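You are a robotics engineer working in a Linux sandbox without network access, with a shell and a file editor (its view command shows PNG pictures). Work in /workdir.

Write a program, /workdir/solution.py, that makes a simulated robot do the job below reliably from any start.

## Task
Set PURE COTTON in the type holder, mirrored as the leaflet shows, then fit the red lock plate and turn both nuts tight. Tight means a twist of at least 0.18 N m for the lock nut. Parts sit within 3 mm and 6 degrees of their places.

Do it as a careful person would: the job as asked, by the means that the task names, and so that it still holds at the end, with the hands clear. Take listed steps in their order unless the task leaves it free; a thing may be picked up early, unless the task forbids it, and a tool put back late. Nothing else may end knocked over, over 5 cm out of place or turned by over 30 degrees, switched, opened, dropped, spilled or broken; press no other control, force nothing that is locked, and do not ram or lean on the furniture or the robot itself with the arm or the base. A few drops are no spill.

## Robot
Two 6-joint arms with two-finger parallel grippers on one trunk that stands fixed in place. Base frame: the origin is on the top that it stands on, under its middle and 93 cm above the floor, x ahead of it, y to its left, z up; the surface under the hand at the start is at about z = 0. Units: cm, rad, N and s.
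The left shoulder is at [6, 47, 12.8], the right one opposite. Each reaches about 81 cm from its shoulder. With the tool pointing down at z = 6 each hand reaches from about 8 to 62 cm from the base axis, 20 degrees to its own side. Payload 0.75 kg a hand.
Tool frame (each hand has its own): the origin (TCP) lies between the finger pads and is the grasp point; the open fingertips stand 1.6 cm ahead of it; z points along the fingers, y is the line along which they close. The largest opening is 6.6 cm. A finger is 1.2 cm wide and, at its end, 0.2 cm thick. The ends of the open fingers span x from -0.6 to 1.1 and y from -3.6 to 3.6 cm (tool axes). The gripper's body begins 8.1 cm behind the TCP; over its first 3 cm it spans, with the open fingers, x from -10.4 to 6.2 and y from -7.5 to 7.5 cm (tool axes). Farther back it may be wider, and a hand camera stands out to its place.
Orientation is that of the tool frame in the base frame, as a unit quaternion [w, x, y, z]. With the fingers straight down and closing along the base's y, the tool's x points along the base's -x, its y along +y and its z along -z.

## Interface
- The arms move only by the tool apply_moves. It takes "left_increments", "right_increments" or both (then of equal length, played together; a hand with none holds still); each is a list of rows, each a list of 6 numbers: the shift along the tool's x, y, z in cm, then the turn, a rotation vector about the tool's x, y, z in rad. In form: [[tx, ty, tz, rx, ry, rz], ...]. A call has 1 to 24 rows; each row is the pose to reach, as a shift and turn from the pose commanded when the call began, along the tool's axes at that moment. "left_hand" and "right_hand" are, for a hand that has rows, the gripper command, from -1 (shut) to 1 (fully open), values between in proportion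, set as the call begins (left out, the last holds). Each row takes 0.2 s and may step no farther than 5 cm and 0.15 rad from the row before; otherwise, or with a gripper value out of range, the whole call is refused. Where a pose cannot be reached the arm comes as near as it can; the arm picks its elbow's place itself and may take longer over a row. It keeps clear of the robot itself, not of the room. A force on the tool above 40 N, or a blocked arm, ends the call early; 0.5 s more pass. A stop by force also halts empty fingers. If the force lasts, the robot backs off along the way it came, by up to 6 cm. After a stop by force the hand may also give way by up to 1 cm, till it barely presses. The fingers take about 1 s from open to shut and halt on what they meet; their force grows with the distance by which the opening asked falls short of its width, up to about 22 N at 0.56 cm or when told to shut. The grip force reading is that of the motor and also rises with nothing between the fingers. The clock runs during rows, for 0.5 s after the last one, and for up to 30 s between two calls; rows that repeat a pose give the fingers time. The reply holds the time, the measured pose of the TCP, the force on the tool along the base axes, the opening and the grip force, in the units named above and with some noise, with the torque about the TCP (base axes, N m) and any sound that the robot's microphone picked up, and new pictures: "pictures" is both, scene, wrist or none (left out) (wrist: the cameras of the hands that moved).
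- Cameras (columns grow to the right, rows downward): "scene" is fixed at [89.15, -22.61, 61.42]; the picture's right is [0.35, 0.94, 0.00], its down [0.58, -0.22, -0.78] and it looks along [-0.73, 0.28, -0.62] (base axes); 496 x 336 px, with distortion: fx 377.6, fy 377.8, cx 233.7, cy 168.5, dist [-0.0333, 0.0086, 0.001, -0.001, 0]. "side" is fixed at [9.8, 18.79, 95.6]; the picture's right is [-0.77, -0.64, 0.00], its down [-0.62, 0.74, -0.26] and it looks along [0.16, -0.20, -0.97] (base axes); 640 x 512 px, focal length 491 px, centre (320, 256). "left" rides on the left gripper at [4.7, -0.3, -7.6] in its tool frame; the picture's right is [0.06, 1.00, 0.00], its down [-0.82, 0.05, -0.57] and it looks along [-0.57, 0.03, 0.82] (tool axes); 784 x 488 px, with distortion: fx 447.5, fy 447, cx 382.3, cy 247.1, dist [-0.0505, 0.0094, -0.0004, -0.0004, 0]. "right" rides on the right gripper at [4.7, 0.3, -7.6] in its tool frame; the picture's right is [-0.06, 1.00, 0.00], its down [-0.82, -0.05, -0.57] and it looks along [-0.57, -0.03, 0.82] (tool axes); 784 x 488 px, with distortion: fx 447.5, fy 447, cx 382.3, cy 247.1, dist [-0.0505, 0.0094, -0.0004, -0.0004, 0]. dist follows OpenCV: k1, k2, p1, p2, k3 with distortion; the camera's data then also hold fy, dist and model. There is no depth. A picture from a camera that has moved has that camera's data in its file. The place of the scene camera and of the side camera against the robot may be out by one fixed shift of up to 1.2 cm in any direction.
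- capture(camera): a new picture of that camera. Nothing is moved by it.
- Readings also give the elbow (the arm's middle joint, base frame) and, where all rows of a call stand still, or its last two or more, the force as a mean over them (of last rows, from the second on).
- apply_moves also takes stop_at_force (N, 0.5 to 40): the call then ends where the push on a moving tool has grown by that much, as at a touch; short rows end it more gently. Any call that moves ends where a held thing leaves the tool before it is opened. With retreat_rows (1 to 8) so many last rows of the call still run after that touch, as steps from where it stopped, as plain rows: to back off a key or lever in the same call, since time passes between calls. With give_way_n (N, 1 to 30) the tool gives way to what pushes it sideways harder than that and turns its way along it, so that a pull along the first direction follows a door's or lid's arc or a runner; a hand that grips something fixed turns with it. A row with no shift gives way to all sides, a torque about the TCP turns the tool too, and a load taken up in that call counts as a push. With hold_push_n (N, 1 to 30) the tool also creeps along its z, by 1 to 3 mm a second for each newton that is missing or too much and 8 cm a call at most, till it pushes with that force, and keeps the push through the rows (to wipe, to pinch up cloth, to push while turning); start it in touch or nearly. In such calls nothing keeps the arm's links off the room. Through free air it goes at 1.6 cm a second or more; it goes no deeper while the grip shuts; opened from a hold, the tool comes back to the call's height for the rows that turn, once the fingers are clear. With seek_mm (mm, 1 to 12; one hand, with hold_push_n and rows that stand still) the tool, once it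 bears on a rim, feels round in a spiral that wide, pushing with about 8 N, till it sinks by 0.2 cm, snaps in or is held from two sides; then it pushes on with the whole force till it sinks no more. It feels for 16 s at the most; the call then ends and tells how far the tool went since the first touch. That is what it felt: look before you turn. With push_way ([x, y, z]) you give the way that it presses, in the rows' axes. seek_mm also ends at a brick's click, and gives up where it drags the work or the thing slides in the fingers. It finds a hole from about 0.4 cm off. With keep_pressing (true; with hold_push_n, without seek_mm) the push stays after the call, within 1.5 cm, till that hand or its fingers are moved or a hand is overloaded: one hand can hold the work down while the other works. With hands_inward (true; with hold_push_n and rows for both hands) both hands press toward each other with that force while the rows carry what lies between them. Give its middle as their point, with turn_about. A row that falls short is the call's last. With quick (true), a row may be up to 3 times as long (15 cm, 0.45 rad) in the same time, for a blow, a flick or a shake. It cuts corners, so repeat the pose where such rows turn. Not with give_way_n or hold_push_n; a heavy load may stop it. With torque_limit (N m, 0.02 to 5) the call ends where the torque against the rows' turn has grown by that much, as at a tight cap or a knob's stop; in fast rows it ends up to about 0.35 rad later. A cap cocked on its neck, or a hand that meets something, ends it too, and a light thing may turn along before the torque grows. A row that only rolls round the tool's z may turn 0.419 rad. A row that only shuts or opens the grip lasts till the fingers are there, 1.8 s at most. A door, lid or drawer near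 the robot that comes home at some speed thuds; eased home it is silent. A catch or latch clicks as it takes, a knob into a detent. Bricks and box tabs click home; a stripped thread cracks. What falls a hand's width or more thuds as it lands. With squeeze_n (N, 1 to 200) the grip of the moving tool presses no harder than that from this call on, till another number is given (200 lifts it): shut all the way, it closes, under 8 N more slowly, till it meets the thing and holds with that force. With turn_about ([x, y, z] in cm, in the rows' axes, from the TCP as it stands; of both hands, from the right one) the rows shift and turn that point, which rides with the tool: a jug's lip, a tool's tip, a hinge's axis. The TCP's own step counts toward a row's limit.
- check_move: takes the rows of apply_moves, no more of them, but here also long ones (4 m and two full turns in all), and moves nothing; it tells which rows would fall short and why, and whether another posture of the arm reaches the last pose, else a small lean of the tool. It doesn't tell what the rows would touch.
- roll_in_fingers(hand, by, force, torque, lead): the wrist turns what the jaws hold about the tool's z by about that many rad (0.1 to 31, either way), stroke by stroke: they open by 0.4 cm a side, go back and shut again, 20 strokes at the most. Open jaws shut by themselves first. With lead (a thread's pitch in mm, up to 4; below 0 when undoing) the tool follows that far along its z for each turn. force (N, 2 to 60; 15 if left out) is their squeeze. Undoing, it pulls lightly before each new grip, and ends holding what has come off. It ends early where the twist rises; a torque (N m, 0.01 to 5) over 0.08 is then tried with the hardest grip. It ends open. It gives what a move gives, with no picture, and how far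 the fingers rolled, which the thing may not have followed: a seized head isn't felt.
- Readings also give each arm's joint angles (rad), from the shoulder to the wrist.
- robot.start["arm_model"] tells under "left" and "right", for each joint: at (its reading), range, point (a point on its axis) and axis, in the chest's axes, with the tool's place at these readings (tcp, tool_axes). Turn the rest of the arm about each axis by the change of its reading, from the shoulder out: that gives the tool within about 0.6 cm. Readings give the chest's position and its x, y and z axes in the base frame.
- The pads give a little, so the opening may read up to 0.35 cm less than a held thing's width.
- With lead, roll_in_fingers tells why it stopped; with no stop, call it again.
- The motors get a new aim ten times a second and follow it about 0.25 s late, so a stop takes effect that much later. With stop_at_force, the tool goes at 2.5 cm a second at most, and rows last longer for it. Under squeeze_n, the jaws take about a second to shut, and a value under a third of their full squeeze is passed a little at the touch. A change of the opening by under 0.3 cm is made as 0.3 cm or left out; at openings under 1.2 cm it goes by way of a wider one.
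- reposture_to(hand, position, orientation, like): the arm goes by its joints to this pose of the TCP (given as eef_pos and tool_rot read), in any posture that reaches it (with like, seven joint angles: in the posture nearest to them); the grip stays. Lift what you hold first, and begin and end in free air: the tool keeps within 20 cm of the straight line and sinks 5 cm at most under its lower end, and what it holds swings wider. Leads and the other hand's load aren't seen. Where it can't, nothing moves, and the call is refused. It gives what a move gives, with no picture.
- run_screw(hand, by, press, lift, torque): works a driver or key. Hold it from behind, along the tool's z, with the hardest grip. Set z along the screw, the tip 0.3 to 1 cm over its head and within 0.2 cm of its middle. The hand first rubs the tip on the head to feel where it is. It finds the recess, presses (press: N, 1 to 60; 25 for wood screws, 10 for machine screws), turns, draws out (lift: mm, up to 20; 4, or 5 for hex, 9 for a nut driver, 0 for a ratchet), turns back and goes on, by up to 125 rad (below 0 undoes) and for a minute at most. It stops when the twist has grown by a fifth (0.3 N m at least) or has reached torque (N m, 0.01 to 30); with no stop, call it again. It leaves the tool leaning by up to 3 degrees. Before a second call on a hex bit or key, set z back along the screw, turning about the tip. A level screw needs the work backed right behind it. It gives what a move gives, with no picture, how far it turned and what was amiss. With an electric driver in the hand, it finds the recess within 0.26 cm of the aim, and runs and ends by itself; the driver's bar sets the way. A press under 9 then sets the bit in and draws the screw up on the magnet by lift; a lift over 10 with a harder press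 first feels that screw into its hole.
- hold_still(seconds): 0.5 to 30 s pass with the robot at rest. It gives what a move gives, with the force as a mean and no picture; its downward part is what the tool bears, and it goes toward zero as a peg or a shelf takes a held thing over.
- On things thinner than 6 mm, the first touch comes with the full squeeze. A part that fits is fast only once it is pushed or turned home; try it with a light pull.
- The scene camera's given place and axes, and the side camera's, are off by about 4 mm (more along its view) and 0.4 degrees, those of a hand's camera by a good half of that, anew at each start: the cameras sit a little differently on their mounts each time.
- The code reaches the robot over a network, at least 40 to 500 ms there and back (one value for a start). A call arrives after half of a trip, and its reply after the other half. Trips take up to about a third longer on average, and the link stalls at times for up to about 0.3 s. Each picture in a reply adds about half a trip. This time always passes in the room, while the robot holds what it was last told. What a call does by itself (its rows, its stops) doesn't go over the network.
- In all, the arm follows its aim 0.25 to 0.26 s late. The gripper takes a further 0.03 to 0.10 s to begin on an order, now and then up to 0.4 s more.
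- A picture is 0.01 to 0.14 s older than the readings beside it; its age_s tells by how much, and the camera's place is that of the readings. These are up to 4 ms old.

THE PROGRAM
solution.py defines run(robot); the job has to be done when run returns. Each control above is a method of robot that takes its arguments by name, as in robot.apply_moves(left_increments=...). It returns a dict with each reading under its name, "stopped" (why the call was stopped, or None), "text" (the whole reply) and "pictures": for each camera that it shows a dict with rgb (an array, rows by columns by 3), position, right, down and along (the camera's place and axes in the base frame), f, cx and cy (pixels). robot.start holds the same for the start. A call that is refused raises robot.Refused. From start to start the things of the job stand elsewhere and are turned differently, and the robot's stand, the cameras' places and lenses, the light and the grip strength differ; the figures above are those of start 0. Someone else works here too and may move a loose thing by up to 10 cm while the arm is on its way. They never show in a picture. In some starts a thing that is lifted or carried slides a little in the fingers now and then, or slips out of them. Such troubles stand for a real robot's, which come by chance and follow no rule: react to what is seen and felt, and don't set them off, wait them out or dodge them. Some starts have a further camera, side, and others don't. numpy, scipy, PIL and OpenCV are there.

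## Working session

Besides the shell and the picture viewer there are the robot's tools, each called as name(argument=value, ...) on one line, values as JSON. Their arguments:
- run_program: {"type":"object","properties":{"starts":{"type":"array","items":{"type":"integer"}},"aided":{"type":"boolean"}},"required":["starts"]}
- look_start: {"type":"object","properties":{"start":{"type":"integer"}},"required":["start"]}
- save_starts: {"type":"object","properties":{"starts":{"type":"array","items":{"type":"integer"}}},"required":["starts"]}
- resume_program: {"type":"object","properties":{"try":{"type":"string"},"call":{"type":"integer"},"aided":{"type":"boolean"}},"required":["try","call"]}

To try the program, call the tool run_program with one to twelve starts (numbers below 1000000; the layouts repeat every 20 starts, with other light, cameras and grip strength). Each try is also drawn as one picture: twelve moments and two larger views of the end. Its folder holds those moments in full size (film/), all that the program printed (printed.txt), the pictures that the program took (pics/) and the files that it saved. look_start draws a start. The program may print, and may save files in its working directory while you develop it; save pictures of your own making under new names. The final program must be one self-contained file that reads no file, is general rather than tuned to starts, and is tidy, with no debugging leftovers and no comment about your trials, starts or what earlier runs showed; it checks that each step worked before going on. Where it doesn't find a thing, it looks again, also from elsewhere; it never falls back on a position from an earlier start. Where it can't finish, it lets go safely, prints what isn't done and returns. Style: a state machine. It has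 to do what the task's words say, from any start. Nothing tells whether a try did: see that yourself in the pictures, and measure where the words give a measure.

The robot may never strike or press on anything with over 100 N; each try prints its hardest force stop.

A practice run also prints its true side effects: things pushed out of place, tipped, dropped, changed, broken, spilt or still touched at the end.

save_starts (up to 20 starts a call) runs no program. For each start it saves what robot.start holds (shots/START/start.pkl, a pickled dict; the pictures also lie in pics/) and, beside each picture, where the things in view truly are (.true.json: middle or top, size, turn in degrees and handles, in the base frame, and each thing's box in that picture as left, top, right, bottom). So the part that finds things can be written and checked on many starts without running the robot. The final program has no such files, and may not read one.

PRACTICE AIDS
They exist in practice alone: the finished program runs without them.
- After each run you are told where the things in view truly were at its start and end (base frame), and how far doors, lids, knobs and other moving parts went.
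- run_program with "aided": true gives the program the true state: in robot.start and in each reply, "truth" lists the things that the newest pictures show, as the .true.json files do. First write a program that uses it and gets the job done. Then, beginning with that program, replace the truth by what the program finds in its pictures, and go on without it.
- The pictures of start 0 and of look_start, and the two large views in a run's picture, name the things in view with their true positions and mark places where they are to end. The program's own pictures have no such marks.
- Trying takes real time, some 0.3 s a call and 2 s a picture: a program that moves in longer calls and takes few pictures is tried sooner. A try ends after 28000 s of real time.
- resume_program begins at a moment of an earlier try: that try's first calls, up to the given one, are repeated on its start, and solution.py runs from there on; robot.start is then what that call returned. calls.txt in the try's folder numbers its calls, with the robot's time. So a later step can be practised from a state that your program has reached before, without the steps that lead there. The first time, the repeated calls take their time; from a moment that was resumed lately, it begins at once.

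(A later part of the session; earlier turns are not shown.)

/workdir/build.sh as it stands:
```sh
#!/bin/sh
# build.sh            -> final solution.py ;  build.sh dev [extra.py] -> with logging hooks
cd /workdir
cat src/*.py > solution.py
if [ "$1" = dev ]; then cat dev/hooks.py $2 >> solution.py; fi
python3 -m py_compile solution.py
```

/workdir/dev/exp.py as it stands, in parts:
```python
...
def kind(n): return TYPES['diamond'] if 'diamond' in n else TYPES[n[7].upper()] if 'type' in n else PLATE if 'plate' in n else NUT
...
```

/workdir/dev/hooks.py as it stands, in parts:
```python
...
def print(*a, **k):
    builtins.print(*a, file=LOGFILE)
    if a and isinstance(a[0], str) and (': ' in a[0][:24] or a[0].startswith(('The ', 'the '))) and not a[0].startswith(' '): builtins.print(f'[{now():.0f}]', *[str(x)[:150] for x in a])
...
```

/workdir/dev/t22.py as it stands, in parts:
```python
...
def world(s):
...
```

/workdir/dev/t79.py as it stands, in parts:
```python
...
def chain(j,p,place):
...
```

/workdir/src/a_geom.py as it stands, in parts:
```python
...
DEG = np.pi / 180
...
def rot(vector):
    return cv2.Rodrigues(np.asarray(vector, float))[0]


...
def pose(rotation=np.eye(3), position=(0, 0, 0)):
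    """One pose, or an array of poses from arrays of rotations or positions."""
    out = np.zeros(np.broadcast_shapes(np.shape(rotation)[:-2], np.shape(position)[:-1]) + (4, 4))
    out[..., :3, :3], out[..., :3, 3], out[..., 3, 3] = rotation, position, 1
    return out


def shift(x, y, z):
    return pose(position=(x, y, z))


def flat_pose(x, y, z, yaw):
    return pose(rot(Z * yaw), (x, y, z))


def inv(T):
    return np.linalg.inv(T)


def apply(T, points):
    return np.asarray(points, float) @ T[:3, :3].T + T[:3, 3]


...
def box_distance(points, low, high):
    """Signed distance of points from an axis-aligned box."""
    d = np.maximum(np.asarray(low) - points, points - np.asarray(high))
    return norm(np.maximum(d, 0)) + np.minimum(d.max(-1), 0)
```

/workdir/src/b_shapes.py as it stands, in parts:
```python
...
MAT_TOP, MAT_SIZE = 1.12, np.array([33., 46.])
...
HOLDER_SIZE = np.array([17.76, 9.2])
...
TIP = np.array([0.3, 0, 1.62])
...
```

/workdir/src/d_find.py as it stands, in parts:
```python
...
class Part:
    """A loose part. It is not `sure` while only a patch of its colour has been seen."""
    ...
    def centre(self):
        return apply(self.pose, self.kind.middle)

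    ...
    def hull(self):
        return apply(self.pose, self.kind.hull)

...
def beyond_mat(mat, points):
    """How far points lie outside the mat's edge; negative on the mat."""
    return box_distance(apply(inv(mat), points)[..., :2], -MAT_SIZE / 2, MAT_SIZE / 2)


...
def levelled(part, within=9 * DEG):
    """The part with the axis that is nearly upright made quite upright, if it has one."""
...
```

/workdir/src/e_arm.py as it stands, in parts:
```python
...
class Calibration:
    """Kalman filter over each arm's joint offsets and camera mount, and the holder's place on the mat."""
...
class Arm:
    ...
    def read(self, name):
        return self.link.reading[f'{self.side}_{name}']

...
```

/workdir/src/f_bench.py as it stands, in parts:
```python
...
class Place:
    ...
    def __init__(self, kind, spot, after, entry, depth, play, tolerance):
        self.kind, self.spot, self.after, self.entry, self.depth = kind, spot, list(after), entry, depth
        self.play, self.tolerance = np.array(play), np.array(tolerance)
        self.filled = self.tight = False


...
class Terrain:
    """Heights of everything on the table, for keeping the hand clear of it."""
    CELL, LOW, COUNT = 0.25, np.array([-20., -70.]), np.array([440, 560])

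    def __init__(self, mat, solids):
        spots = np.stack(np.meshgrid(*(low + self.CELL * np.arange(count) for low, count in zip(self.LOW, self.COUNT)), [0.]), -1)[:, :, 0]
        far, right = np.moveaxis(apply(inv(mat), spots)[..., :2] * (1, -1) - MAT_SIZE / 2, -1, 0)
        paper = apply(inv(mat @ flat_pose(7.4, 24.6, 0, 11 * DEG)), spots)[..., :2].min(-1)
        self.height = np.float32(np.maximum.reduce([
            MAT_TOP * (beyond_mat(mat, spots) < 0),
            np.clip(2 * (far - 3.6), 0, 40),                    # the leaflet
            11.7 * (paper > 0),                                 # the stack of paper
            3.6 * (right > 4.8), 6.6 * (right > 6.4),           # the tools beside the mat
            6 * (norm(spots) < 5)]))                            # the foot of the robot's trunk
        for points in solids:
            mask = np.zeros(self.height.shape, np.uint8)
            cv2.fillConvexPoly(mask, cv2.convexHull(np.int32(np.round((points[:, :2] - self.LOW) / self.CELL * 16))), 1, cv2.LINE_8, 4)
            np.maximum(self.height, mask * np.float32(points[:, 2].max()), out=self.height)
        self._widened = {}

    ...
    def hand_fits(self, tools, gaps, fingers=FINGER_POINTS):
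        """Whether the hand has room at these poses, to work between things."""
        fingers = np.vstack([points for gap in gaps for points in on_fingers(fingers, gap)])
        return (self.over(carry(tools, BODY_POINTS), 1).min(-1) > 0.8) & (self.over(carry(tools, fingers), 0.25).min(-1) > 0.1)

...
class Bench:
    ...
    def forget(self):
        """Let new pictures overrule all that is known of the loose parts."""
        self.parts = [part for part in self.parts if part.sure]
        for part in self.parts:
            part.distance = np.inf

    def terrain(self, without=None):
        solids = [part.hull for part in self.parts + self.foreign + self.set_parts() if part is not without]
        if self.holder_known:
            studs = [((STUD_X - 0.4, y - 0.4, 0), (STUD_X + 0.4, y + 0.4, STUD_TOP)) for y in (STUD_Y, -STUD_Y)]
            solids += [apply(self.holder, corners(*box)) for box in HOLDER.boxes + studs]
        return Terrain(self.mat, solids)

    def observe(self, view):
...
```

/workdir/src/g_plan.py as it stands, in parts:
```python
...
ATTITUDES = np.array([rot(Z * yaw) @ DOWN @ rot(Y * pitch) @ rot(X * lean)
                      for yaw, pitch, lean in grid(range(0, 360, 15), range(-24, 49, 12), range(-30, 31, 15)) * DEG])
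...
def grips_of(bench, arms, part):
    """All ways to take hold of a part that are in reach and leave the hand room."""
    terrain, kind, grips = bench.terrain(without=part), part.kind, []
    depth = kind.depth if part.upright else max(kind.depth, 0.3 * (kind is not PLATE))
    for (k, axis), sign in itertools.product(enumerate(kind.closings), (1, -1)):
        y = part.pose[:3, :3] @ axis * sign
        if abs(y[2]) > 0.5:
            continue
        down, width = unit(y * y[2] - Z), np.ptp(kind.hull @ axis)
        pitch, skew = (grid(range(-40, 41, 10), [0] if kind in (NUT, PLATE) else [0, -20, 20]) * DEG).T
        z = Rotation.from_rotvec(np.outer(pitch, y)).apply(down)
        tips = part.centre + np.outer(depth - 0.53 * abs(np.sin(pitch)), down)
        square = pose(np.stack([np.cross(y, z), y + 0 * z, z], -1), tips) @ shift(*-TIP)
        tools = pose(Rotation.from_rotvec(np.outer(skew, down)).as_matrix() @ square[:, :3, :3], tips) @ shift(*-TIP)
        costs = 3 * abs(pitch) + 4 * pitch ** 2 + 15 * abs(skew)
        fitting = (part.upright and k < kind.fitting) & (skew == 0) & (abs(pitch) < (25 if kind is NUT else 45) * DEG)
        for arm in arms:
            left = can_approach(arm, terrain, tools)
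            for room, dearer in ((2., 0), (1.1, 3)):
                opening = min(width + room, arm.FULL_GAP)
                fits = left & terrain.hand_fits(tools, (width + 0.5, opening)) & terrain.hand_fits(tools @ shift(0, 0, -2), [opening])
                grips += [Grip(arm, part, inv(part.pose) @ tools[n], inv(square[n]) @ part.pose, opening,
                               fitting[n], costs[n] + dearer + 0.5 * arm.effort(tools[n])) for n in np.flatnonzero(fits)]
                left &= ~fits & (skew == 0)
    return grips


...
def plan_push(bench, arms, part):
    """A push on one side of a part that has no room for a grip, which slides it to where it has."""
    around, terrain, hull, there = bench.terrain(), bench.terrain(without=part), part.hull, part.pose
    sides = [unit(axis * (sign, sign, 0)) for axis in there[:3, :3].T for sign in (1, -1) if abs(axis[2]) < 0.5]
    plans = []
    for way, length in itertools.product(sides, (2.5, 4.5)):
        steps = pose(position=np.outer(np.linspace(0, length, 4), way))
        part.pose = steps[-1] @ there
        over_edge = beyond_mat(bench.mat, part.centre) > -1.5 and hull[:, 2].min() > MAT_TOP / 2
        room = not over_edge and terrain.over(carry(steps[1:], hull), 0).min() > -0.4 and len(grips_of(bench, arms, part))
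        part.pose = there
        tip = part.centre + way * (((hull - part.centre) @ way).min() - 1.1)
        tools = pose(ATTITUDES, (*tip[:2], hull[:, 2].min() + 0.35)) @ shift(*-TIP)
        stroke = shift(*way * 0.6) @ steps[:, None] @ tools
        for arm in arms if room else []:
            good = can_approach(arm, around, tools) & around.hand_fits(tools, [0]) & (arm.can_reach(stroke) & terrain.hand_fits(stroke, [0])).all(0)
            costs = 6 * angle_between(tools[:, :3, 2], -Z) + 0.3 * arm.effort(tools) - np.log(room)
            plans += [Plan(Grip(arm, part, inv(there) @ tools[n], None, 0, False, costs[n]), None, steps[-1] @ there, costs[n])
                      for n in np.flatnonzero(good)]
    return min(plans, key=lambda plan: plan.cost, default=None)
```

```bash
cd /workdir && python3 - <<'EOF'
p='src/g_plan.py'; s=open(p).read()
old='''    """All ways to take hold of a part that are in reach and leave the hand room."""
'''
new='''    """All ways to take hold of a part that are in reach and leave the hand room.

    Where room is short the fingers open less wide, and at last their tips may brush what is under them.
    """
'''
assert old in s; s=s.replace(old,new)
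old='''            for room, dearer in ((2., 0), (1.1, 3)):
                opening = min(width + room, arm.FULL_GAP)
                fits = left & terrain.hand_fits(tools, (width + 0.5, opening)) & terrain.hand_fits(tools @ shift(0, 0, -2), [opening])
'''
new='''            for room, brush, dearer in ((2., 0, 0), (1.1, 0, 3), (1.1, 0.4, 15)):
                opening = min(width + room, arm.FULL_GAP)
                fits = left & terrain.hand_fits(shift(0, 0, brush) @ tools, (width + 0.5, opening))
                fits &= terrain.hand_fits(tools @ shift(0, 0, -2), [opening])
'''
assert old in s; s=s.replace(old,new)
open(p,'w').write(s)
p='src/f_bench.py'; s=open(p).read()
old='''        """Let new pictures overrule all that is known of the loose parts."""
        self.parts = [part for part in self.parts if part.sure]
'''
new='''        """Let new pictures overrule all that is known of the loose parts. Tipped ones are measured anew."""
        self.parts = [part for part in self.parts if part.upright]
'''
assert old in s; s=s.replace(old,new)
open(p,'w').write(s)
EOF
./build.sh && cd dev && sed -i 's/Pool(4)/Pool(2)/' t79.py && time OMP_NUM_THREADS=1 OPENBLAS_NUM_THREADS=1 timeout 570 python3 t79.py 10
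```

```text
0 {'0di(20,21)': {'mok': 10}, '2R(52,9)': {'mmok': 8, 'FAIL(0)': 2}, '4P(44,15)': {'mok': 10}}
1 {'2R(18,5)': {'mok': 10}, '8T(54,-3)': {'mok': 10}}
2 {}
3 {'8T(18,-21)': {'mok': 10}, '9T(18,24)': {'mok': 10}, '14lo(20,6)': {'mok': 10}}
4 {'1E(24,-26)': {'mmok': 10}, '12lo(20,22)': {'mok': 10}}
5 {'0di(42,18)': {'mok': 7, 'ok': 3}, '7O(14,6)': {'mmok': 4, 'mok': 6}}
6 {'1E(52,-17)': {'ok': 9, 'mok': 1}, '4P(56,-6)': {'mmok': 10}, '6N(18,-17)': {'mok': 10}, '12lo(51,10)': {'mok': 10}, '13lo(44,21)': {'mok': 10}, '14lo(49,19)': {'mok': 10}}
7 {'1E(30,-30)': {'mmok': 10}, '2R(14,17)': {'mok': 10}, '11C(39,15)': {'mok': 10}}
8 {'3U(13,-12)': {'mok': 10}, '5di(13,-24)': {'mok': 10}, '10O(29,-30)': {'mmok': 10}, '11C(13,-5)': {'mmok': 10}}
9 {'2R(56,12)': {'mmok': 10}, '4P(19,-9)': {'mok': 10}, '9T(54,-0)': {'mok': 10}}
10 {}
11 {'1E(54,-13)': {'mok': 5, 'ok': 5}, '3U(33,-25)': {'mmok': 10}, '6N(42,-25)': {'mmok': 10}, '12lo(48,6)': {'mok': 10}}
12 {'7O(19,13)': {'mok': 10}, '9T(27,9)': {'mok': 3, 'ok': 7}, '12lo(47,18)': {'ok': 2, 'mok': 8}}
13 {'5di(32,-30)': {'mmok': 10}}
14 {'0di(19,21)': {'mok': 10}, '2R(30,26)': {'mok': 10}, '6N(41,-25)': {'mmok': 10}, '9T(50,17)': {'ok': 8, 'mok': 2}}
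15 {'11C(14,-12)': {'mok': 10}}
16 {'6N(19,-17)': {'mok': 10}}
17 {'3U(33,-25)': {'mmok': 10}, '4P(26,26)': {'mok': 10}, '8T(39,-25)': {'mmok': 10}}
18 {'2R(19,19)': {'mok': 10}, '4P(19,-1)': {'mok': 10}, '11C(44,19)': {'mok': 4, 'ok': 6}}
19 {'7O(13,4)': {'mmok': 10}, '12lo(43,15)': {'pmok': 7, 'FAIL(0)': 3}}
real	6m7.877s
user	11m14.980s
sys	0m26.093s
```

```bash
cd /workdir/dev && cat > t80.py <<'EOF'
import sys
from t79 import *
def case(s,key,N):
    rng=np.random.default_rng(s+100)
    for n in range(N):
        j=world(s); b=j.bench; dm=rng.normal(0,1,3)*(.3,.3,.7)
        b.mat=b.mat@flat_pose(*dm[:2],0,dm[2]*DEG)
        j.calibration.mean[:24]=rng.normal(0,1,24)*np.r_[Calibration.PER_ARM,Calibration.PER_ARM]*.7
        for k,place in enumerate(b.places):
            p=next(p for p in b.parts if p.kind is place.kind); c=p.centre.copy()
            if k==key:
                lying=not p.upright; d=rng.normal(0,1,3)*(.3,.3,.2 if lying else .12)
                p.pose=pose(rot(rng.normal(0,1,3)*DEG*(lying,lying,1)),c+d)@shift(*-c)@p.pose
                if lying: levelled(p)
                g=grips_of(b,j.arms,p); out=beyond_mat(b.mat,p.centre)
                print(s,key,dm.round(2),d.round(2),'beyond %.2f'%out,len(g),'%.0f'%min([x.cost for x in g],default=-1),chain(j,p,place),flush=True)
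                break
            b.parts.remove(p); place.filled=True
case(0,2,24); case(19,12,24)
EOF
OMP_NUM_THREADS=1 OPENBLAS_NUM_THREADS=1 timeout 570 python3 t80.py
```

```text
0 2 [-0.35  0.09  0.55] [-0.12  0.08  0.01] beyond 3.35 5 3 mmok
0 2 [0.12 0.07 0.43] [-0.59 -0.01  0.32] beyond 2.39 17 2 mmok
0 2 [-0.17  0.09  0.58] [ 0.03 -0.33  0.01] beyond 3.34 5 5 mmok
0 2 [-0.21  0.17  0.  ] [-0.02  0.08 -0.06] beyond 3.18 5 3 mmok
0 2 [-0.05  0.01  0.5 ] [ 0.5  -0.21  0.1 ] beyond 3.66 1 20 mmok
0 2 [-0.34 -0.34  0.65] [ 0.76 -0.43  0.04] beyond 4.26 0 -1 FAIL(0)
0 2 [ 0.07 -0.86  0.57] [-0.06 -0.1   0.03] beyond 3.01 7 2 mmok
0 2 [-0.08 -0.09  0.35] [-0.06  0.09 -0.25] beyond 3.11 5 5 mmok
0 2 [ 0.6  -0.47 -0.75] [ 0.07 -0.17 -0.18] beyond 2.28 16 2 mmok
0 2 [-0.43 -0.11 -0.89] [-0.02  0.06 -0.27] beyond 3.19 5 5 mmok
0 2 [0.1  0.21 0.03] [ 0.03 -0.25 -0.17] beyond 2.93 8 2 mmok
0 2 [ 0.21 -0.1   1.14] [ 0.27 -0.59  0.2 ] beyond 3.32 5 3 mmok
0 2 [-0.16  0.33 -0.28] [-0.42  0.58 -0.06] beyond 2.67 11 2 mmok
0 2 [-0.27 -0.09  0.36] [ 0.35  0.26 -0.15] beyond 3.70 0 -1 FAIL(0)
0 2 [ 0.09  0.18 -0.84] [0.05 0.16 0.19] beyond 2.75 11 2 mmok
0 2 [-0.43 -0.22 -0.48] [0.41 0.17 0.03] beyond 3.72 2 20 mmok
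0 2 [0.4  0.32 0.16] [ 0.41 -0.38  0.12] beyond 3.05 9 2 mmok
0 2 [-0.21  0.44 -0.43] [ 0.23  0.46 -0.12] beyond 3.34 3 18 mmok
0 2 [-0.19 -0.38  0.37] [ 0.29 -0.34 -0.07] beyond 3.57 0 -1 FAIL(0)
0 2 [ 0.2  -0.45 -0.56] [-0.32  0.18  0.21] beyond 2.34 15 2 mmok
0 2 [ 0.41  0.09 -1.26] [ 0.36 -0.24 -0.31] beyond 2.66 9 2 mmok
0 2 [ 0.08 -0.   -1.13] [ 0.52 -0.85  0.26] beyond 3.18 6 2 mmok
0 2 [ 0.47  0.   -1.45] [-0.05  0.68  0.04] beyond 2.11 16 2 mmok
0 2 [ 0.6   0.02 -1.08] [-0.02 -0.34  0.24] beyond 2.13 17 2 mmok
19 12 [-0.25  0.54 -0.58] [ 0.17  0.23 -0.21] beyond -4.00 0 -1 FAIL(0)
19 12 [-0.32  0.06  0.05] [ 0.13 -0.05 -0.1 ] beyond -3.92 0 -1 pmok
19 12 [-0.37  0.57  0.25] [ 0.56 -0.35  0.16] beyond -4.76 0 -1 pmok
19 12 [-0.38 -0.07 -0.97] [-0.56 -0.41  0.24] beyond -3.96 0 -1 pmok
19 12 [-0.1   0.41  0.3 ] [-0.16 -0.23  0.01] beyond -4.50 0 -1 pmok
19 12 [-0.58  0.02 -0.11] [-0.25 -0.    0.22] beyond -3.80 0 -1 pmok
19 12 [ 0.17  0.48 -0.58] [-0.18  0.11 -0.12] beyond -4.07 0 -1 pmok
19 12 [-0.2   0.39  0.92] [-0.21 -0.26 -0.13] beyond -4.62 0 -1 pmok
19 12 [0.01 0.13 1.59] [-0.06  0.33  0.05] beyond -3.90 0 -1 pmok
19 12 [ 0.66 -0.23 -0.4 ] [-0.11 -0.03  0.12] beyond -3.53 0 -1 pmok
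19 12 [ 0.01  0.35 -1.14] [-0.44 -0.51 -0.08] beyond -4.45 0 -1 pmok
19 12 [-0.3  -0.34 -1.15] [ 0.15 -0.04  0.06] beyond -3.28 0 -1 pmok
19 12 [0.49 0.09 0.48] [-0.24 -0.04  0.22] beyond -4.01 0 -1 pmok
19 12 [-0.22 -0.27  0.45] [0.26 0.14 0.04] beyond -3.47 0 -1 pmok
19 12 [ 0.41 -0.55 -0.08] [ 0.13  0.29 -0.15] beyond -2.94 0 -1 FAIL(0)
19 12 [0.3  0.51 0.33] [-0.16 -0.24 -0.07] beyond -4.60 0 -1 pmok
19 12 [-0.18 -0.24 -1.18] [-0.23 -0.38 -0.12] beyond -3.73 0 -1 pmok
19 12 [ 0.73 -0.23  0.71] [-0.21  0.26 -0.08] beyond -3.43 0 -1 pmok
19 12 [-0.2  -0.24 -0.48] [ 0.31 -0.43  0.12] beyond -3.89 0 -1 pmok
19 12 [-0.06 -0.11 -0.56] [ 0.12 -0.29 -0.02] beyond -3.88 0 -1 pmok
19 12 [-0.69  0.28  0.41] [ 0.48 -0.24  0.02] beyond -4.40 0 -1 pmok
19 12 [-0.23 -0.6  -0.7 ] [ 0.39 -0.19  0.01] beyond -3.25 0 -1 pmok
19 12 [0.22 0.26 0.65] [ 0.06 -0.26 -0.22] beyond -4.44 0 -1 FAIL(0)
19 12 [-0.35  0.56 -0.54] [ 0.24 -0.2  -0.15] beyond -4.46 0 -1 FAIL(0)
```

```bash
cd /workdir && python3 - <<'EOF'
p='src/f_bench.py'; s=open(p).read()
old='''    """Heights of everything on the table, for keeping the hand clear of it."""
'''
new='''    """Heights of everything on the table, for keeping the hand clear of it.

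    `strip` is the width of the free table between the mat and the leaflet.
    """
'''
assert old in s; s=s.replace(old,new)
old='''    def __init__(self, mat, solids):
'''
new='''    def __init__(self, mat, solids, strip=3.6):
'''
assert old in s; s=s.replace(old,new)
old='''            np.clip(2 * (far - 3.6), 0, 40),                    # the leaflet
'''
new='''            np.clip(2 * (far - strip), 0, 40),                  # the leaflet
'''
assert old in s; s=s.replace(old,new)
old='''        return Terrain(self.mat, solids)
'''
new='''        farthest = max((apply(inv(self.mat), part.centre)[0] for part in self.parts if part.sure), default=0)
        return Terrain(self.mat, solids, np.clip(farthest + 0.5 - MAT_SIZE[0] / 2, 3.6, 4.6))
'''
assert old in s; s=s.replace(old,new)
open(p,'w').write(s)
p='src/g_plan.py'; s=open(p).read()
old='''        tools = pose(ATTITUDES, (*tip[:2], hull[:, 2].min() + 0.35)) @ shift(*-TIP)
'''
new='''        tools = pose(ATTITUDES, (*tip[:2], max(hull[:, 2].min(), MAT_TOP * (beyond_mat(bench.mat, part.centre) < 0)) + 0.35)) @ shift(*-TIP)
'''
new='''        ground = max(hull[:, 2].min(), MAT_TOP * (beyond_mat(bench.mat, part.centre) < 0))
        tools = pose(ATTITUDES, (*tip[:2], ground + 0.35)) @ shift(*-TIP)
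'''
assert old in s; s=s.replace(old,new)
open(p,'w').write(s)
EOF
./build.sh && cd dev && OMP_NUM_THREADS=1 OPENBLAS_NUM_THREADS=1 timeout 570 python3 t80.py | grep -v "mok$"; echo done
```

```text
done
```

```bash
cd /workdir/dev && cat > t81.py <<'EOF'
import sys
from t79 import *
# where do parts truly lie in the mat's frame?
rows=[]
for s in range(20):
    j=world(s); b=j.bench
    for p in b.parts:
        o=apply(inv(b.mat),p.centre); rows.append((s,p.kind.name,o[0],o[1],p.upright,beyond_mat(b.mat,p.centre)))
for r in rows:
    if not r[4]: print(r[0],r[1],'%.1f %.1f beyond %.1f'%(r[2],r[3],r[5]))
for n in('lock plate','lock nut'): print(n,[(round(r[2]),round(r[3])) for r in rows if r[1]==n])
U=np.array([r[2:4] for r in rows if r[4] and 'lock' not in r[1]]); print(U.min(0),U.max(0))
EOF
python3 t81.py
```

```text
0 diamond -12.0 25.2 beyond 2.2
0 R 19.5 13.6 beyond 3.0
1 R -19.0 4.3 beyond 2.5
3 T -19.1 -21.3 beyond 2.6
3 T -19.1 23.8 beyond 2.7
3 lock nut -17.4 6.0 beyond 0.9
4 E -13.9 -26.0 beyond 3.0
4 lock plate -17.3 21.7 beyond 0.8
5 O -18.4 9.9 beyond 1.9
6 P 18.4 -6.4 beyond 1.9
6 N -19.2 -17.5 beyond 2.7
7 E -2.0 -25.7 beyond 2.7
7 R -18.7 21.4 beyond 2.2
8 U -19.1 -7.5 beyond 2.6
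8 diamond -19.0 -19.3 beyond 2.5
8 O -3.5 -25.8 beyond 2.8
8 C -18.9 -0.5 beyond 2.4
9 R 18.1 11.6 beyond 1.6
9 P -18.7 -9.8 beyond 2.2
11 U -4.7 -25.6 beyond 2.6
11 N 4.0 -25.4 beyond 2.4
12 O -18.9 12.7 beyond 2.4
13 diamond -0.8 -25.6 beyond 2.6
14 diamond -18.9 20.5 beyond 2.4
14 R -7.0 25.3 beyond 2.3
14 N 3.4 -25.3 beyond 2.3
15 C -18.5 -7.4 beyond 2.0
16 N -18.6 -17.1 beyond 2.1
17 U -4.5 -25.6 beyond 2.6
17 P -11.6 25.5 beyond 2.5
17 T 1.6 -25.7 beyond 2.7
18 R -18.9 18.1 beyond 2.4
18 P -18.9 -1.2 beyond 2.4
19 O -19.0 8.1 beyond 2.5
lock plate [(14, 5), (7, 1), (-1, 6), (13, 11), (-17, 22), (8, 6), (13, 10), (-4, 16), (11, 6), (8, 2), (13, 2), (10, 5), (9, 17), (10, 7), (-16, 10), (10, 7), (10, 7), (10, 7), (13, 6), (11, 19)]
lock nut [(13, -5), (0, -19), (-3, -21), (-14, -7), (2, 19), (12, 21), (10, -10), (-17, 6), (-11, -5), (-13, 6), (0, 18), (15, 2), (6, 20), (11, 19), (5, -4), (15, 1), (-12, -8), (-2, -19), (-6, 14), (-2, -17), (-11, -21), (15, -10), (3, 20), (-15, 11), (-8, 22), (-15, 2), (13, -16), (9, 16), (1, 11), (15, 9), (3, -4), (6, -8), (-9, 19), (15, -6), (16, -5), (8, -17), (-14, 15), (16, 15), (12, -2), (9, 4)]
[-16.1 -23. ] [16.3 22.7]
```

```bash
cd /workdir/dev && cat > t82.py <<'EOF'
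import sys
from t79 import *
# random placements of one part, the others out of the way
def rnd(n):
    rng=np.random.default_rng(n); s=n%20; j=world(s); b=j.bench
    what=('plate','nut','type','lying')[n//20%4]
    k={'plate':12,'nut':13+rng.integers(2)}.get(what,rng.integers(12)); place=b.places[k]; kind=place.kind
    for pl in b.places[:k]: pl.filled=True
    for _ in range(1000):
        yaw=rng.uniform(-np.pi,np.pi); R=rot(Z*yaw)
        if what=='lying':
            o=rng.uniform(-1,1,2)*(MAT_SIZE/2+3); c=apply(b.mat,(*o,0))
            if not 1.7<beyond_mat(b.mat,c)<3 or (o[1]>23 and o[0]>4): continue
            R=R@rot([X,Y][rng.integers(2)]*rng.choice([-1,1])*np.pi/2)
        else:
            o=rng.uniform(-1,1,2)*(MAT_SIZE/2-(3.5 if what=='plate' else .5)); c=apply(b.mat,(*o,0))
        p=Part(kind,pose(R,c)@shift(*-kind.middle)); p.pose[2,3]+=MAT_TOP*(what!='lying')-p.hull[:,2].min()
        if box_distance(apply(inv(b.holder),p.hull)[:,:2],-HOLDER_SIZE/2,HOLDER_SIZE/2).min()>1.5 and box_distance(apply(inv(b.holder),c)[:2],-HOLDER_SIZE/2,HOLDER_SIZE/2)>2.5: break
    b.parts=[p]
    return n,what,o.round(1),round(yaw/DEG),c[:2].round(),chain(j,p,place)
if __name__=='__main__':
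    C=collections.Counter()
    with Pool(2) as P:
        for r in P.imap(rnd,range(int(sys.argv[1]),int(sys.argv[2]))):
            C[r[1],r[-1]]+=1
            if not r[-1].endswith('ok'): print(*r,flush=True)
    print(sorted(C.items()))
EOF
time OMP_NUM_THREADS=1 OPENBLAS_NUM_THREADS=1 timeout 570 python3 t82.py 0 1200
```

```text
394 lying [19.3 19.7] -44 [57. 20.] FAIL(0)
544 lying [19.4 14.6] -38 [57. 15.] FAIL(0)
628 lying [19.2 20.8] -2 [52. 16.] FAIL(0)
713 lying [19.5 14.5] -33 [52. 10.] FAIL(0)
948 lying [ 19.1 -24.4] 50 [ 51. -29.] FAIL(0)
1034 lying [ 18.8 -22.8] -65 [ 56. -22.] FAIL(0)
[(('lying', 'FAIL(0)'), 6), (('lying', 'mmok'), 138), (('lying', 'mok'), 156), (('nut', 'mok'), 2), (('nut', 'ok'), 298), (('plate', 'mok'), 33), (('plate', 'ok'), 264), (('plate', 'pok'), 3), (('type', 'mok'), 15), (('type', 'ok'), 285)]
real	5m29.640s
user	10m46.438s
sys	0m6.691s
```

```bash
cd /workdir && ./build.sh && cp -r src backups/src11 && cp solution.py backups/final_c.py && rm -rf runs/*/pics && diff backups/final_b.py solution.py
```

```text
1237c1237,1240
<     """Heights of everything on the table, for keeping the hand clear of it."""
---
>     """Heights of everything on the table, for keeping the hand clear of it.
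> 
>     `strip` is the width of the free table between the mat and the leaflet.
>     """
1240c1243
<     def __init__(self, mat, solids):
---
>     def __init__(self, mat, solids, strip=3.6):
1246c1249
<             np.clip(2 * (far - 3.6), 0, 40),                    # the leaflet
---
>             np.clip(2 * (far - strip), 0, 40),                  # the leaflet
1328,1329c1331,1332
<         """Let new pictures overrule all that is known of the loose parts."""
<         self.parts = [part for part in self.parts if part.sure]
---
>         """Let new pictures overrule all that is known of the loose parts. Tipped ones are measured anew."""
>         self.parts = [part for part in self.parts if part.upright]
1338c1341,1342
<         return Terrain(self.mat, solids)
---
>         farthest = max((apply(inv(self.mat), part.centre)[0] for part in self.parts if part.sure), default=0)
>         return Terrain(self.mat, solids, np.clip(farthest + 0.5 - MAT_SIZE[0] / 2, 3.6, 4.6))
1414c1418,1421
<     """All ways to take hold of a part that are in reach and leave the hand room."""
---
>     """All ways to take hold of a part that are in reach and leave the hand room.
> 
>     Where room is short the fingers open less wide, and at last their tips may brush what is under them.
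>     """
1431c1438
<             for room, dearer in ((2., 0), (1.1, 3)):
---
>             for room, brush, dearer in ((2., 0, 0), (1.1, 0, 3), (1.1, 0.4, 15)):
1433c1440,1441
<                 fits = left & terrain.hand_fits(tools, (width + 0.5, opening)) & terrain.hand_fits(tools @ shift(0, 0, -2), [opening])
---
>                 fits = left & terrain.hand_fits(shift(0, 0, brush) @ tools, (width + 0.5, opening))
>                 fits &= terrain.hand_fits(tools @ shift(0, 0, -2), [opening])
1534c1542,1543
<         tools = pose(ATTITUDES, (*tip[:2], hull[:, 2].min() + 0.35)) @ shift(*-TIP)
---
>         ground = max(hull[:, 2].min(), MAT_TOP * (beyond_mat(bench.mat, part.centre) < 0))
>         tools = pose(ATTITUDES, (*tip[:2], ground + 0.35)) @ shift(*-TIP)
```

run_program(starts=[224,264,284,304])

```text
start 224: the program ran to its end; ended at 1360 s after 594 calls; force stops 0; side effects: none; picture: runs/046_start224/film.png
truly, at the start (base frame, cm): type holder middle [34.0, 0.6, 2.7], turned -90.0 degrees; diamond type middle [42.1, 13.5, 2.3], turned 96.0 degrees; letter e type middle [23.6, -25.5, 1.1], turned 0.0 degrees; letter r type middle [36.3, 17.5, 2.3], turned -102.0 degrees; letter u type middle [22.0, -14.4, 2.3], turned -19.0 degrees; letter p type middle [49.9, -16.6, 2.3], turned -38.0 degrees; diamond type middle [45.2, -13.2, 2.3], turned -139.0 degrees; letter n type middle [44.5, -18.7, 2.3], turned -13.0 degrees; letter o type middle [45.6, 21.5, 2.3], turned 110.0 degrees; letter t type middle [43.7, 4.4, 2.3], turned 45.0 degrees; letter t type middle [50.7, 15.8, 2.3], turned 161.0 degrees; letter o type middle [24.4, -8.2, 2.3], turned 164.0 degrees; letter c type middle [34.5, -12.8, 2.3], turned -118.0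 degrees; lock plate middle [20.2, 22.2, 1.3], turned -6.0 degrees; lock nut middle [26.3, -4.2, 1.8], turned -96.0 degrees; lock nut middle [24.2, 7.0, 1.8], turned -100.0 degrees
truly, at the end (base frame, cm): type holder middle [33.8, 0.7, 2.7], turned -92.0 degrees; diamond type middle [36.3, 7.5, 3.3], turned 88.0 degrees; letter e type middle [36.2, 5.7, 3.3], turned -92.0 degrees; letter r type middle [36.1, 4.0, 3.3], turned -92.0 degrees; letter u type middle [36.1, 2.1, 3.3], turned -92.0 degrees; letter p type middle [36.0, 0.3, 3.3], turned -92.0 degrees; diamond type middle [36.0, -1.6, 3.3], turned -92.0 degrees; letter n type middle [31.7, 7.7, 3.3], turned -92.0 degrees; letter o type middle [31.5, 0.4, 3.3], turned -92.0 degrees; letter t type middle [31.6, 3.9, 3.3], turned -92.0 degrees; letter t type middle [31.6, 2.2, 3.3], turned -92.0 degrees; letter o type middle [31.7, 5.8, 3.3], turned 88.0 degrees; letter c type middle [31.4, -1.6, 3.3], turned -92.0 degrees; lock plate middle [33.5, -5.4, 2.5], turned -92.0 degrees; lock nut middle [30.8, -6.4, 3.6], turned -109.0 degrees; lock nut middle [36.4, -6.5, 3.6], turned -173.0 degrees
The type is set, the plate is fitted and both nuts are tight.

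start 264: the program ran to its end; ended at 1132 s after 589 calls; force stops 0; side effects: none; picture: runs/046_start264/film.png
truly, at the start (base frame, cm): type holder middle [34.0, 0.6, 2.7], turned -90.0 degrees; diamond type middle [42.1, 13.5, 2.3], turned 96.0 degrees; letter e type middle [23.6, -25.5, 1.1], turned 0.0 degrees; letter r type middle [36.3, 17.5, 2.3], turned -102.0 degrees; letter u type middle [22.0, -14.4, 2.3], turned -19.0 degrees; letter p type middle [49.9, -16.6, 2.3], turned -38.0 degrees; diamond type middle [45.2, -13.2, 2.3], turned -139.0 degrees; letter n type middle [44.5, -18.7, 2.3], turned -13.0 degrees; letter o type middle [45.6, 21.5, 2.3], turned 110.0 degrees; letter t type middle [43.7, 4.4, 2.3], turned 45.0 degrees; letter t type middle [50.7, 15.8, 2.3], turned 161.0 degrees; letter o type middle [24.4, -8.2, 2.3], turned 164.0 degrees; letter c type middle [34.5, -12.8, 2.3], turned -118.0 degrees; lock plate middle [20.2, 22.2, 1.3], turned -6.0 degrees; lock nut middle [26.3, -4.2, 1.8], turned -96.0 degrees; lock nut middle [24.2, 7.0, 1.8], turned -100.0 degrees
truly, at the end (base frame, cm): type holder middle [33.8, 0.9, 2.7], turned -92.0 degrees; diamond type middle [36.2, 7.6, 3.3], turned 88.0 degrees; letter e type middle [36.2, 5.8, 3.3], turned -92.0 degrees; letter r type middle [36.2, 4.1, 3.3], turned -92.0 degrees; letter u type middle [36.1, 2.2, 3.3], turned -92.0 degrees; letter p type middle [36.1, 0.4, 3.3], turned -92.0 degrees; diamond type middle [36.0, -1.5, 3.3], turned -92.0 degrees; letter n type middle [31.8, 7.9, 3.3], turned -92.0 degrees; letter o type middle [31.5, 0.5, 3.3], turned -92.0 degrees; letter t type middle [31.6, 4.0, 3.3], turned -92.0 degrees; letter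 t type middle [31.6, 2.3, 3.3], turned -92.0 degrees; letter o type middle [31.7, 5.9, 3.3], turned 88.0 degrees; letter c type middle [31.5, -1.5, 3.3], turned -92.0 degrees; lock plate middle [33.7, -5.3, 2.5], turned -91.0 degrees; lock nut middle [30.8, -6.2, 3.6], turned -154.0 degrees; lock nut middle [36.4, -6.4, 3.6], turned -173.0 degrees
The type is set, the plate is fitted and both nuts are tight.

start 284: the program ran to its end; ended at 1365 s after 689 calls; force stops 0; side effects: none; picture: runs/046_start284/film.png
truly, at the start (base frame, cm): type holder middle [34.0, 0.6, 2.7], turned -90.0 degrees; diamond type middle [42.1, 13.5, 2.3], turned 96.0 degrees; letter e type middle [23.6, -25.5, 1.1], turned 0.0 degrees; letter r type middle [36.3, 17.5, 2.3], turned -102.0 degrees; letter u type middle [22.0, -14.4, 2.3], turned -19.0 degrees; letter p type middle [49.9, -16.6, 2.3], turned -38.0 degrees; diamond type middle [45.2, -13.2, 2.3], turned -139.0 degrees; letter n type middle [44.5, -18.7, 2.3], turned -13.0 degrees; letter o type middle [45.6, 21.5, 2.3], turned 110.0 degrees; letter t type middle [43.7, 4.4, 2.3], turned 45.0 degrees; letter t type middle [50.7, 15.8, 2.3], turned 161.0 degrees; letter o type middle [24.4, -8.2, 2.3], turned 164.0 degrees; letter c type middle [34.5, -12.8, 2.3], turned -118.0 degrees; lock plate middle [20.2, 22.2, 1.3], turned -6.0 degrees; lock nut middle [26.3, -4.2, 1.8], turned -96.0 degrees; lock nut middle [24.2, 7.0, 1.8], turned -100.0 degrees
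truly, at the end (base frame, cm): type holder middle [33.7, 0.7, 2.7], turned -91.0 degrees; diamond type middle [36.1, 7.5, 3.3], turned 89.0 degrees; letter e type middle [36.1, 5.6, 3.3], turned -91.0 degrees; letter r type middle [36.0, 3.9, 3.3], turned -91.0 degrees; letter u type middle [36.0, 2.1, 3.3], turned -91.0 degrees; letter p type middle [36.0, 0.2, 3.3], turned -91.0 degrees; diamond type middle [35.9, -1.7, 3.3], turned -91.0 degrees; letter n type middle [31.7, 7.7, 3.3], turned -91.0 degrees; letter o type middle [31.5, 0.3, 3.3], turned -91.0 degrees; letter t type middle [31.6, 3.8, 3.3], turned -91.0 degrees; letter t type middle [31.5, 2.2, 3.3], turned -91.0 degrees; letter o type middle [31.6, 5.7, 3.3], turned 89.0 degrees; letter c type middle [31.5, -1.7, 3.3], turned -91.0 degrees; lock plate middle [33.6, -5.5, 2.5], turned -91.0 degrees; lock nut middle [30.8, -6.4, 3.6], turned -112.0 degrees; lock nut middle [36.4, -6.6, 3.6], turned -169.0 degrees
set_part: the lock nut slipped out of the right hand
The type is set, the plate is fitted and both nuts are tight.

start 304: the program ran to its end; ended at 1273 s after 620 calls; force stops 0; side effects: none; picture: runs/046_start304/film.png
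truly, at the start (base frame, cm): type holder middle [34.0, 0.6, 2.7], turned -90.0 degrees; diamond type middle [42.1, 13.5, 2.3], turned 96.0 degrees; letter e type middle [23.6, -25.5, 1.1], turned 0.0 degrees; letter r type middle [36.3, 17.5, 2.3], turned -102.0 degrees; letter u type middle [22.0, -14.4, 2.3], turned -19.0 degrees; letter p type middle [49.9, -16.6, 2.3], turned -38.0 degrees; diamond type middle [45.2, -13.2, 2.3], turned -139.0 degrees; letter n type middle [44.5, -18.7, 2.3], turned -13.0 degrees; letter o type middle [45.6, 21.5, 2.3], turned 110.0 degrees; letter t type middle [43.7, 4.4, 2.3], turned 45.0 degrees; letter t type middle [50.7, 15.8, 2.3], turned 161.0 degrees; letter o type middle [24.4, -8.2, 2.3], turned 164.0 degrees; letter c type middle [34.5, -12.8, 2.3], turned -118.0 degrees; lock plate middle [20.2, 22.2, 1.3], turned -6.0 degrees; lock nut middle [26.3, -4.2, 1.8], turned -96.0 degrees; lock nut middle [24.2, 7.0, 1.8], turned -100.0 degrees
truly, at the end (base frame, cm): type holder middle [33.8, 0.7, 2.7], turned -92.0 degrees; diamond type middle [36.2, 7.5, 3.3], turned 88.0 degrees; letter e type middle [36.2, 5.7, 3.3], turned -92.0 degrees; letter r type middle [36.1, 4.0, 3.3], turned -92.0 degrees; letter u type middle [36.1, 2.1, 3.3], turned -92.0 degrees; letter p type middle [36.0, 0.3, 3.3], turned -92.0 degrees; diamond type middle [36.0, -1.7, 3.3], turned -92.0 degrees; letter n type middle [31.8, 7.7, 3.3], turned -92.0 degrees; letter o type middle [31.5, 0.3, 3.3], turned -92.0 degrees; letter t type middle [31.7, 3.9, 3.3], turned -92.0 degrees; letter t type middle [31.6, 2.2, 3.3], turned -92.0 degrees; letter o type middle [31.7, 5.8, 3.3], turned 88.0 degrees; letter c type middle [31.5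, -1.6, 3.3], turned -92.0 degrees; lock plate middle [33.6, -5.4, 2.5], turned -92.0 degrees; lock nut middle [30.8, -6.4, 3.6], turned -67.0 degrees; lock nut middle [36.4, -6.6, 3.6], turned 173.0 degrees
pick: the T slipped out of the left hand
The type is set, the plate is fitted and both nuts are tight.
```

```bash
cd /workdir; rm -rf runs/*/pics; cmp solution.py backups/final_c.py
```

```text
(no output)
```

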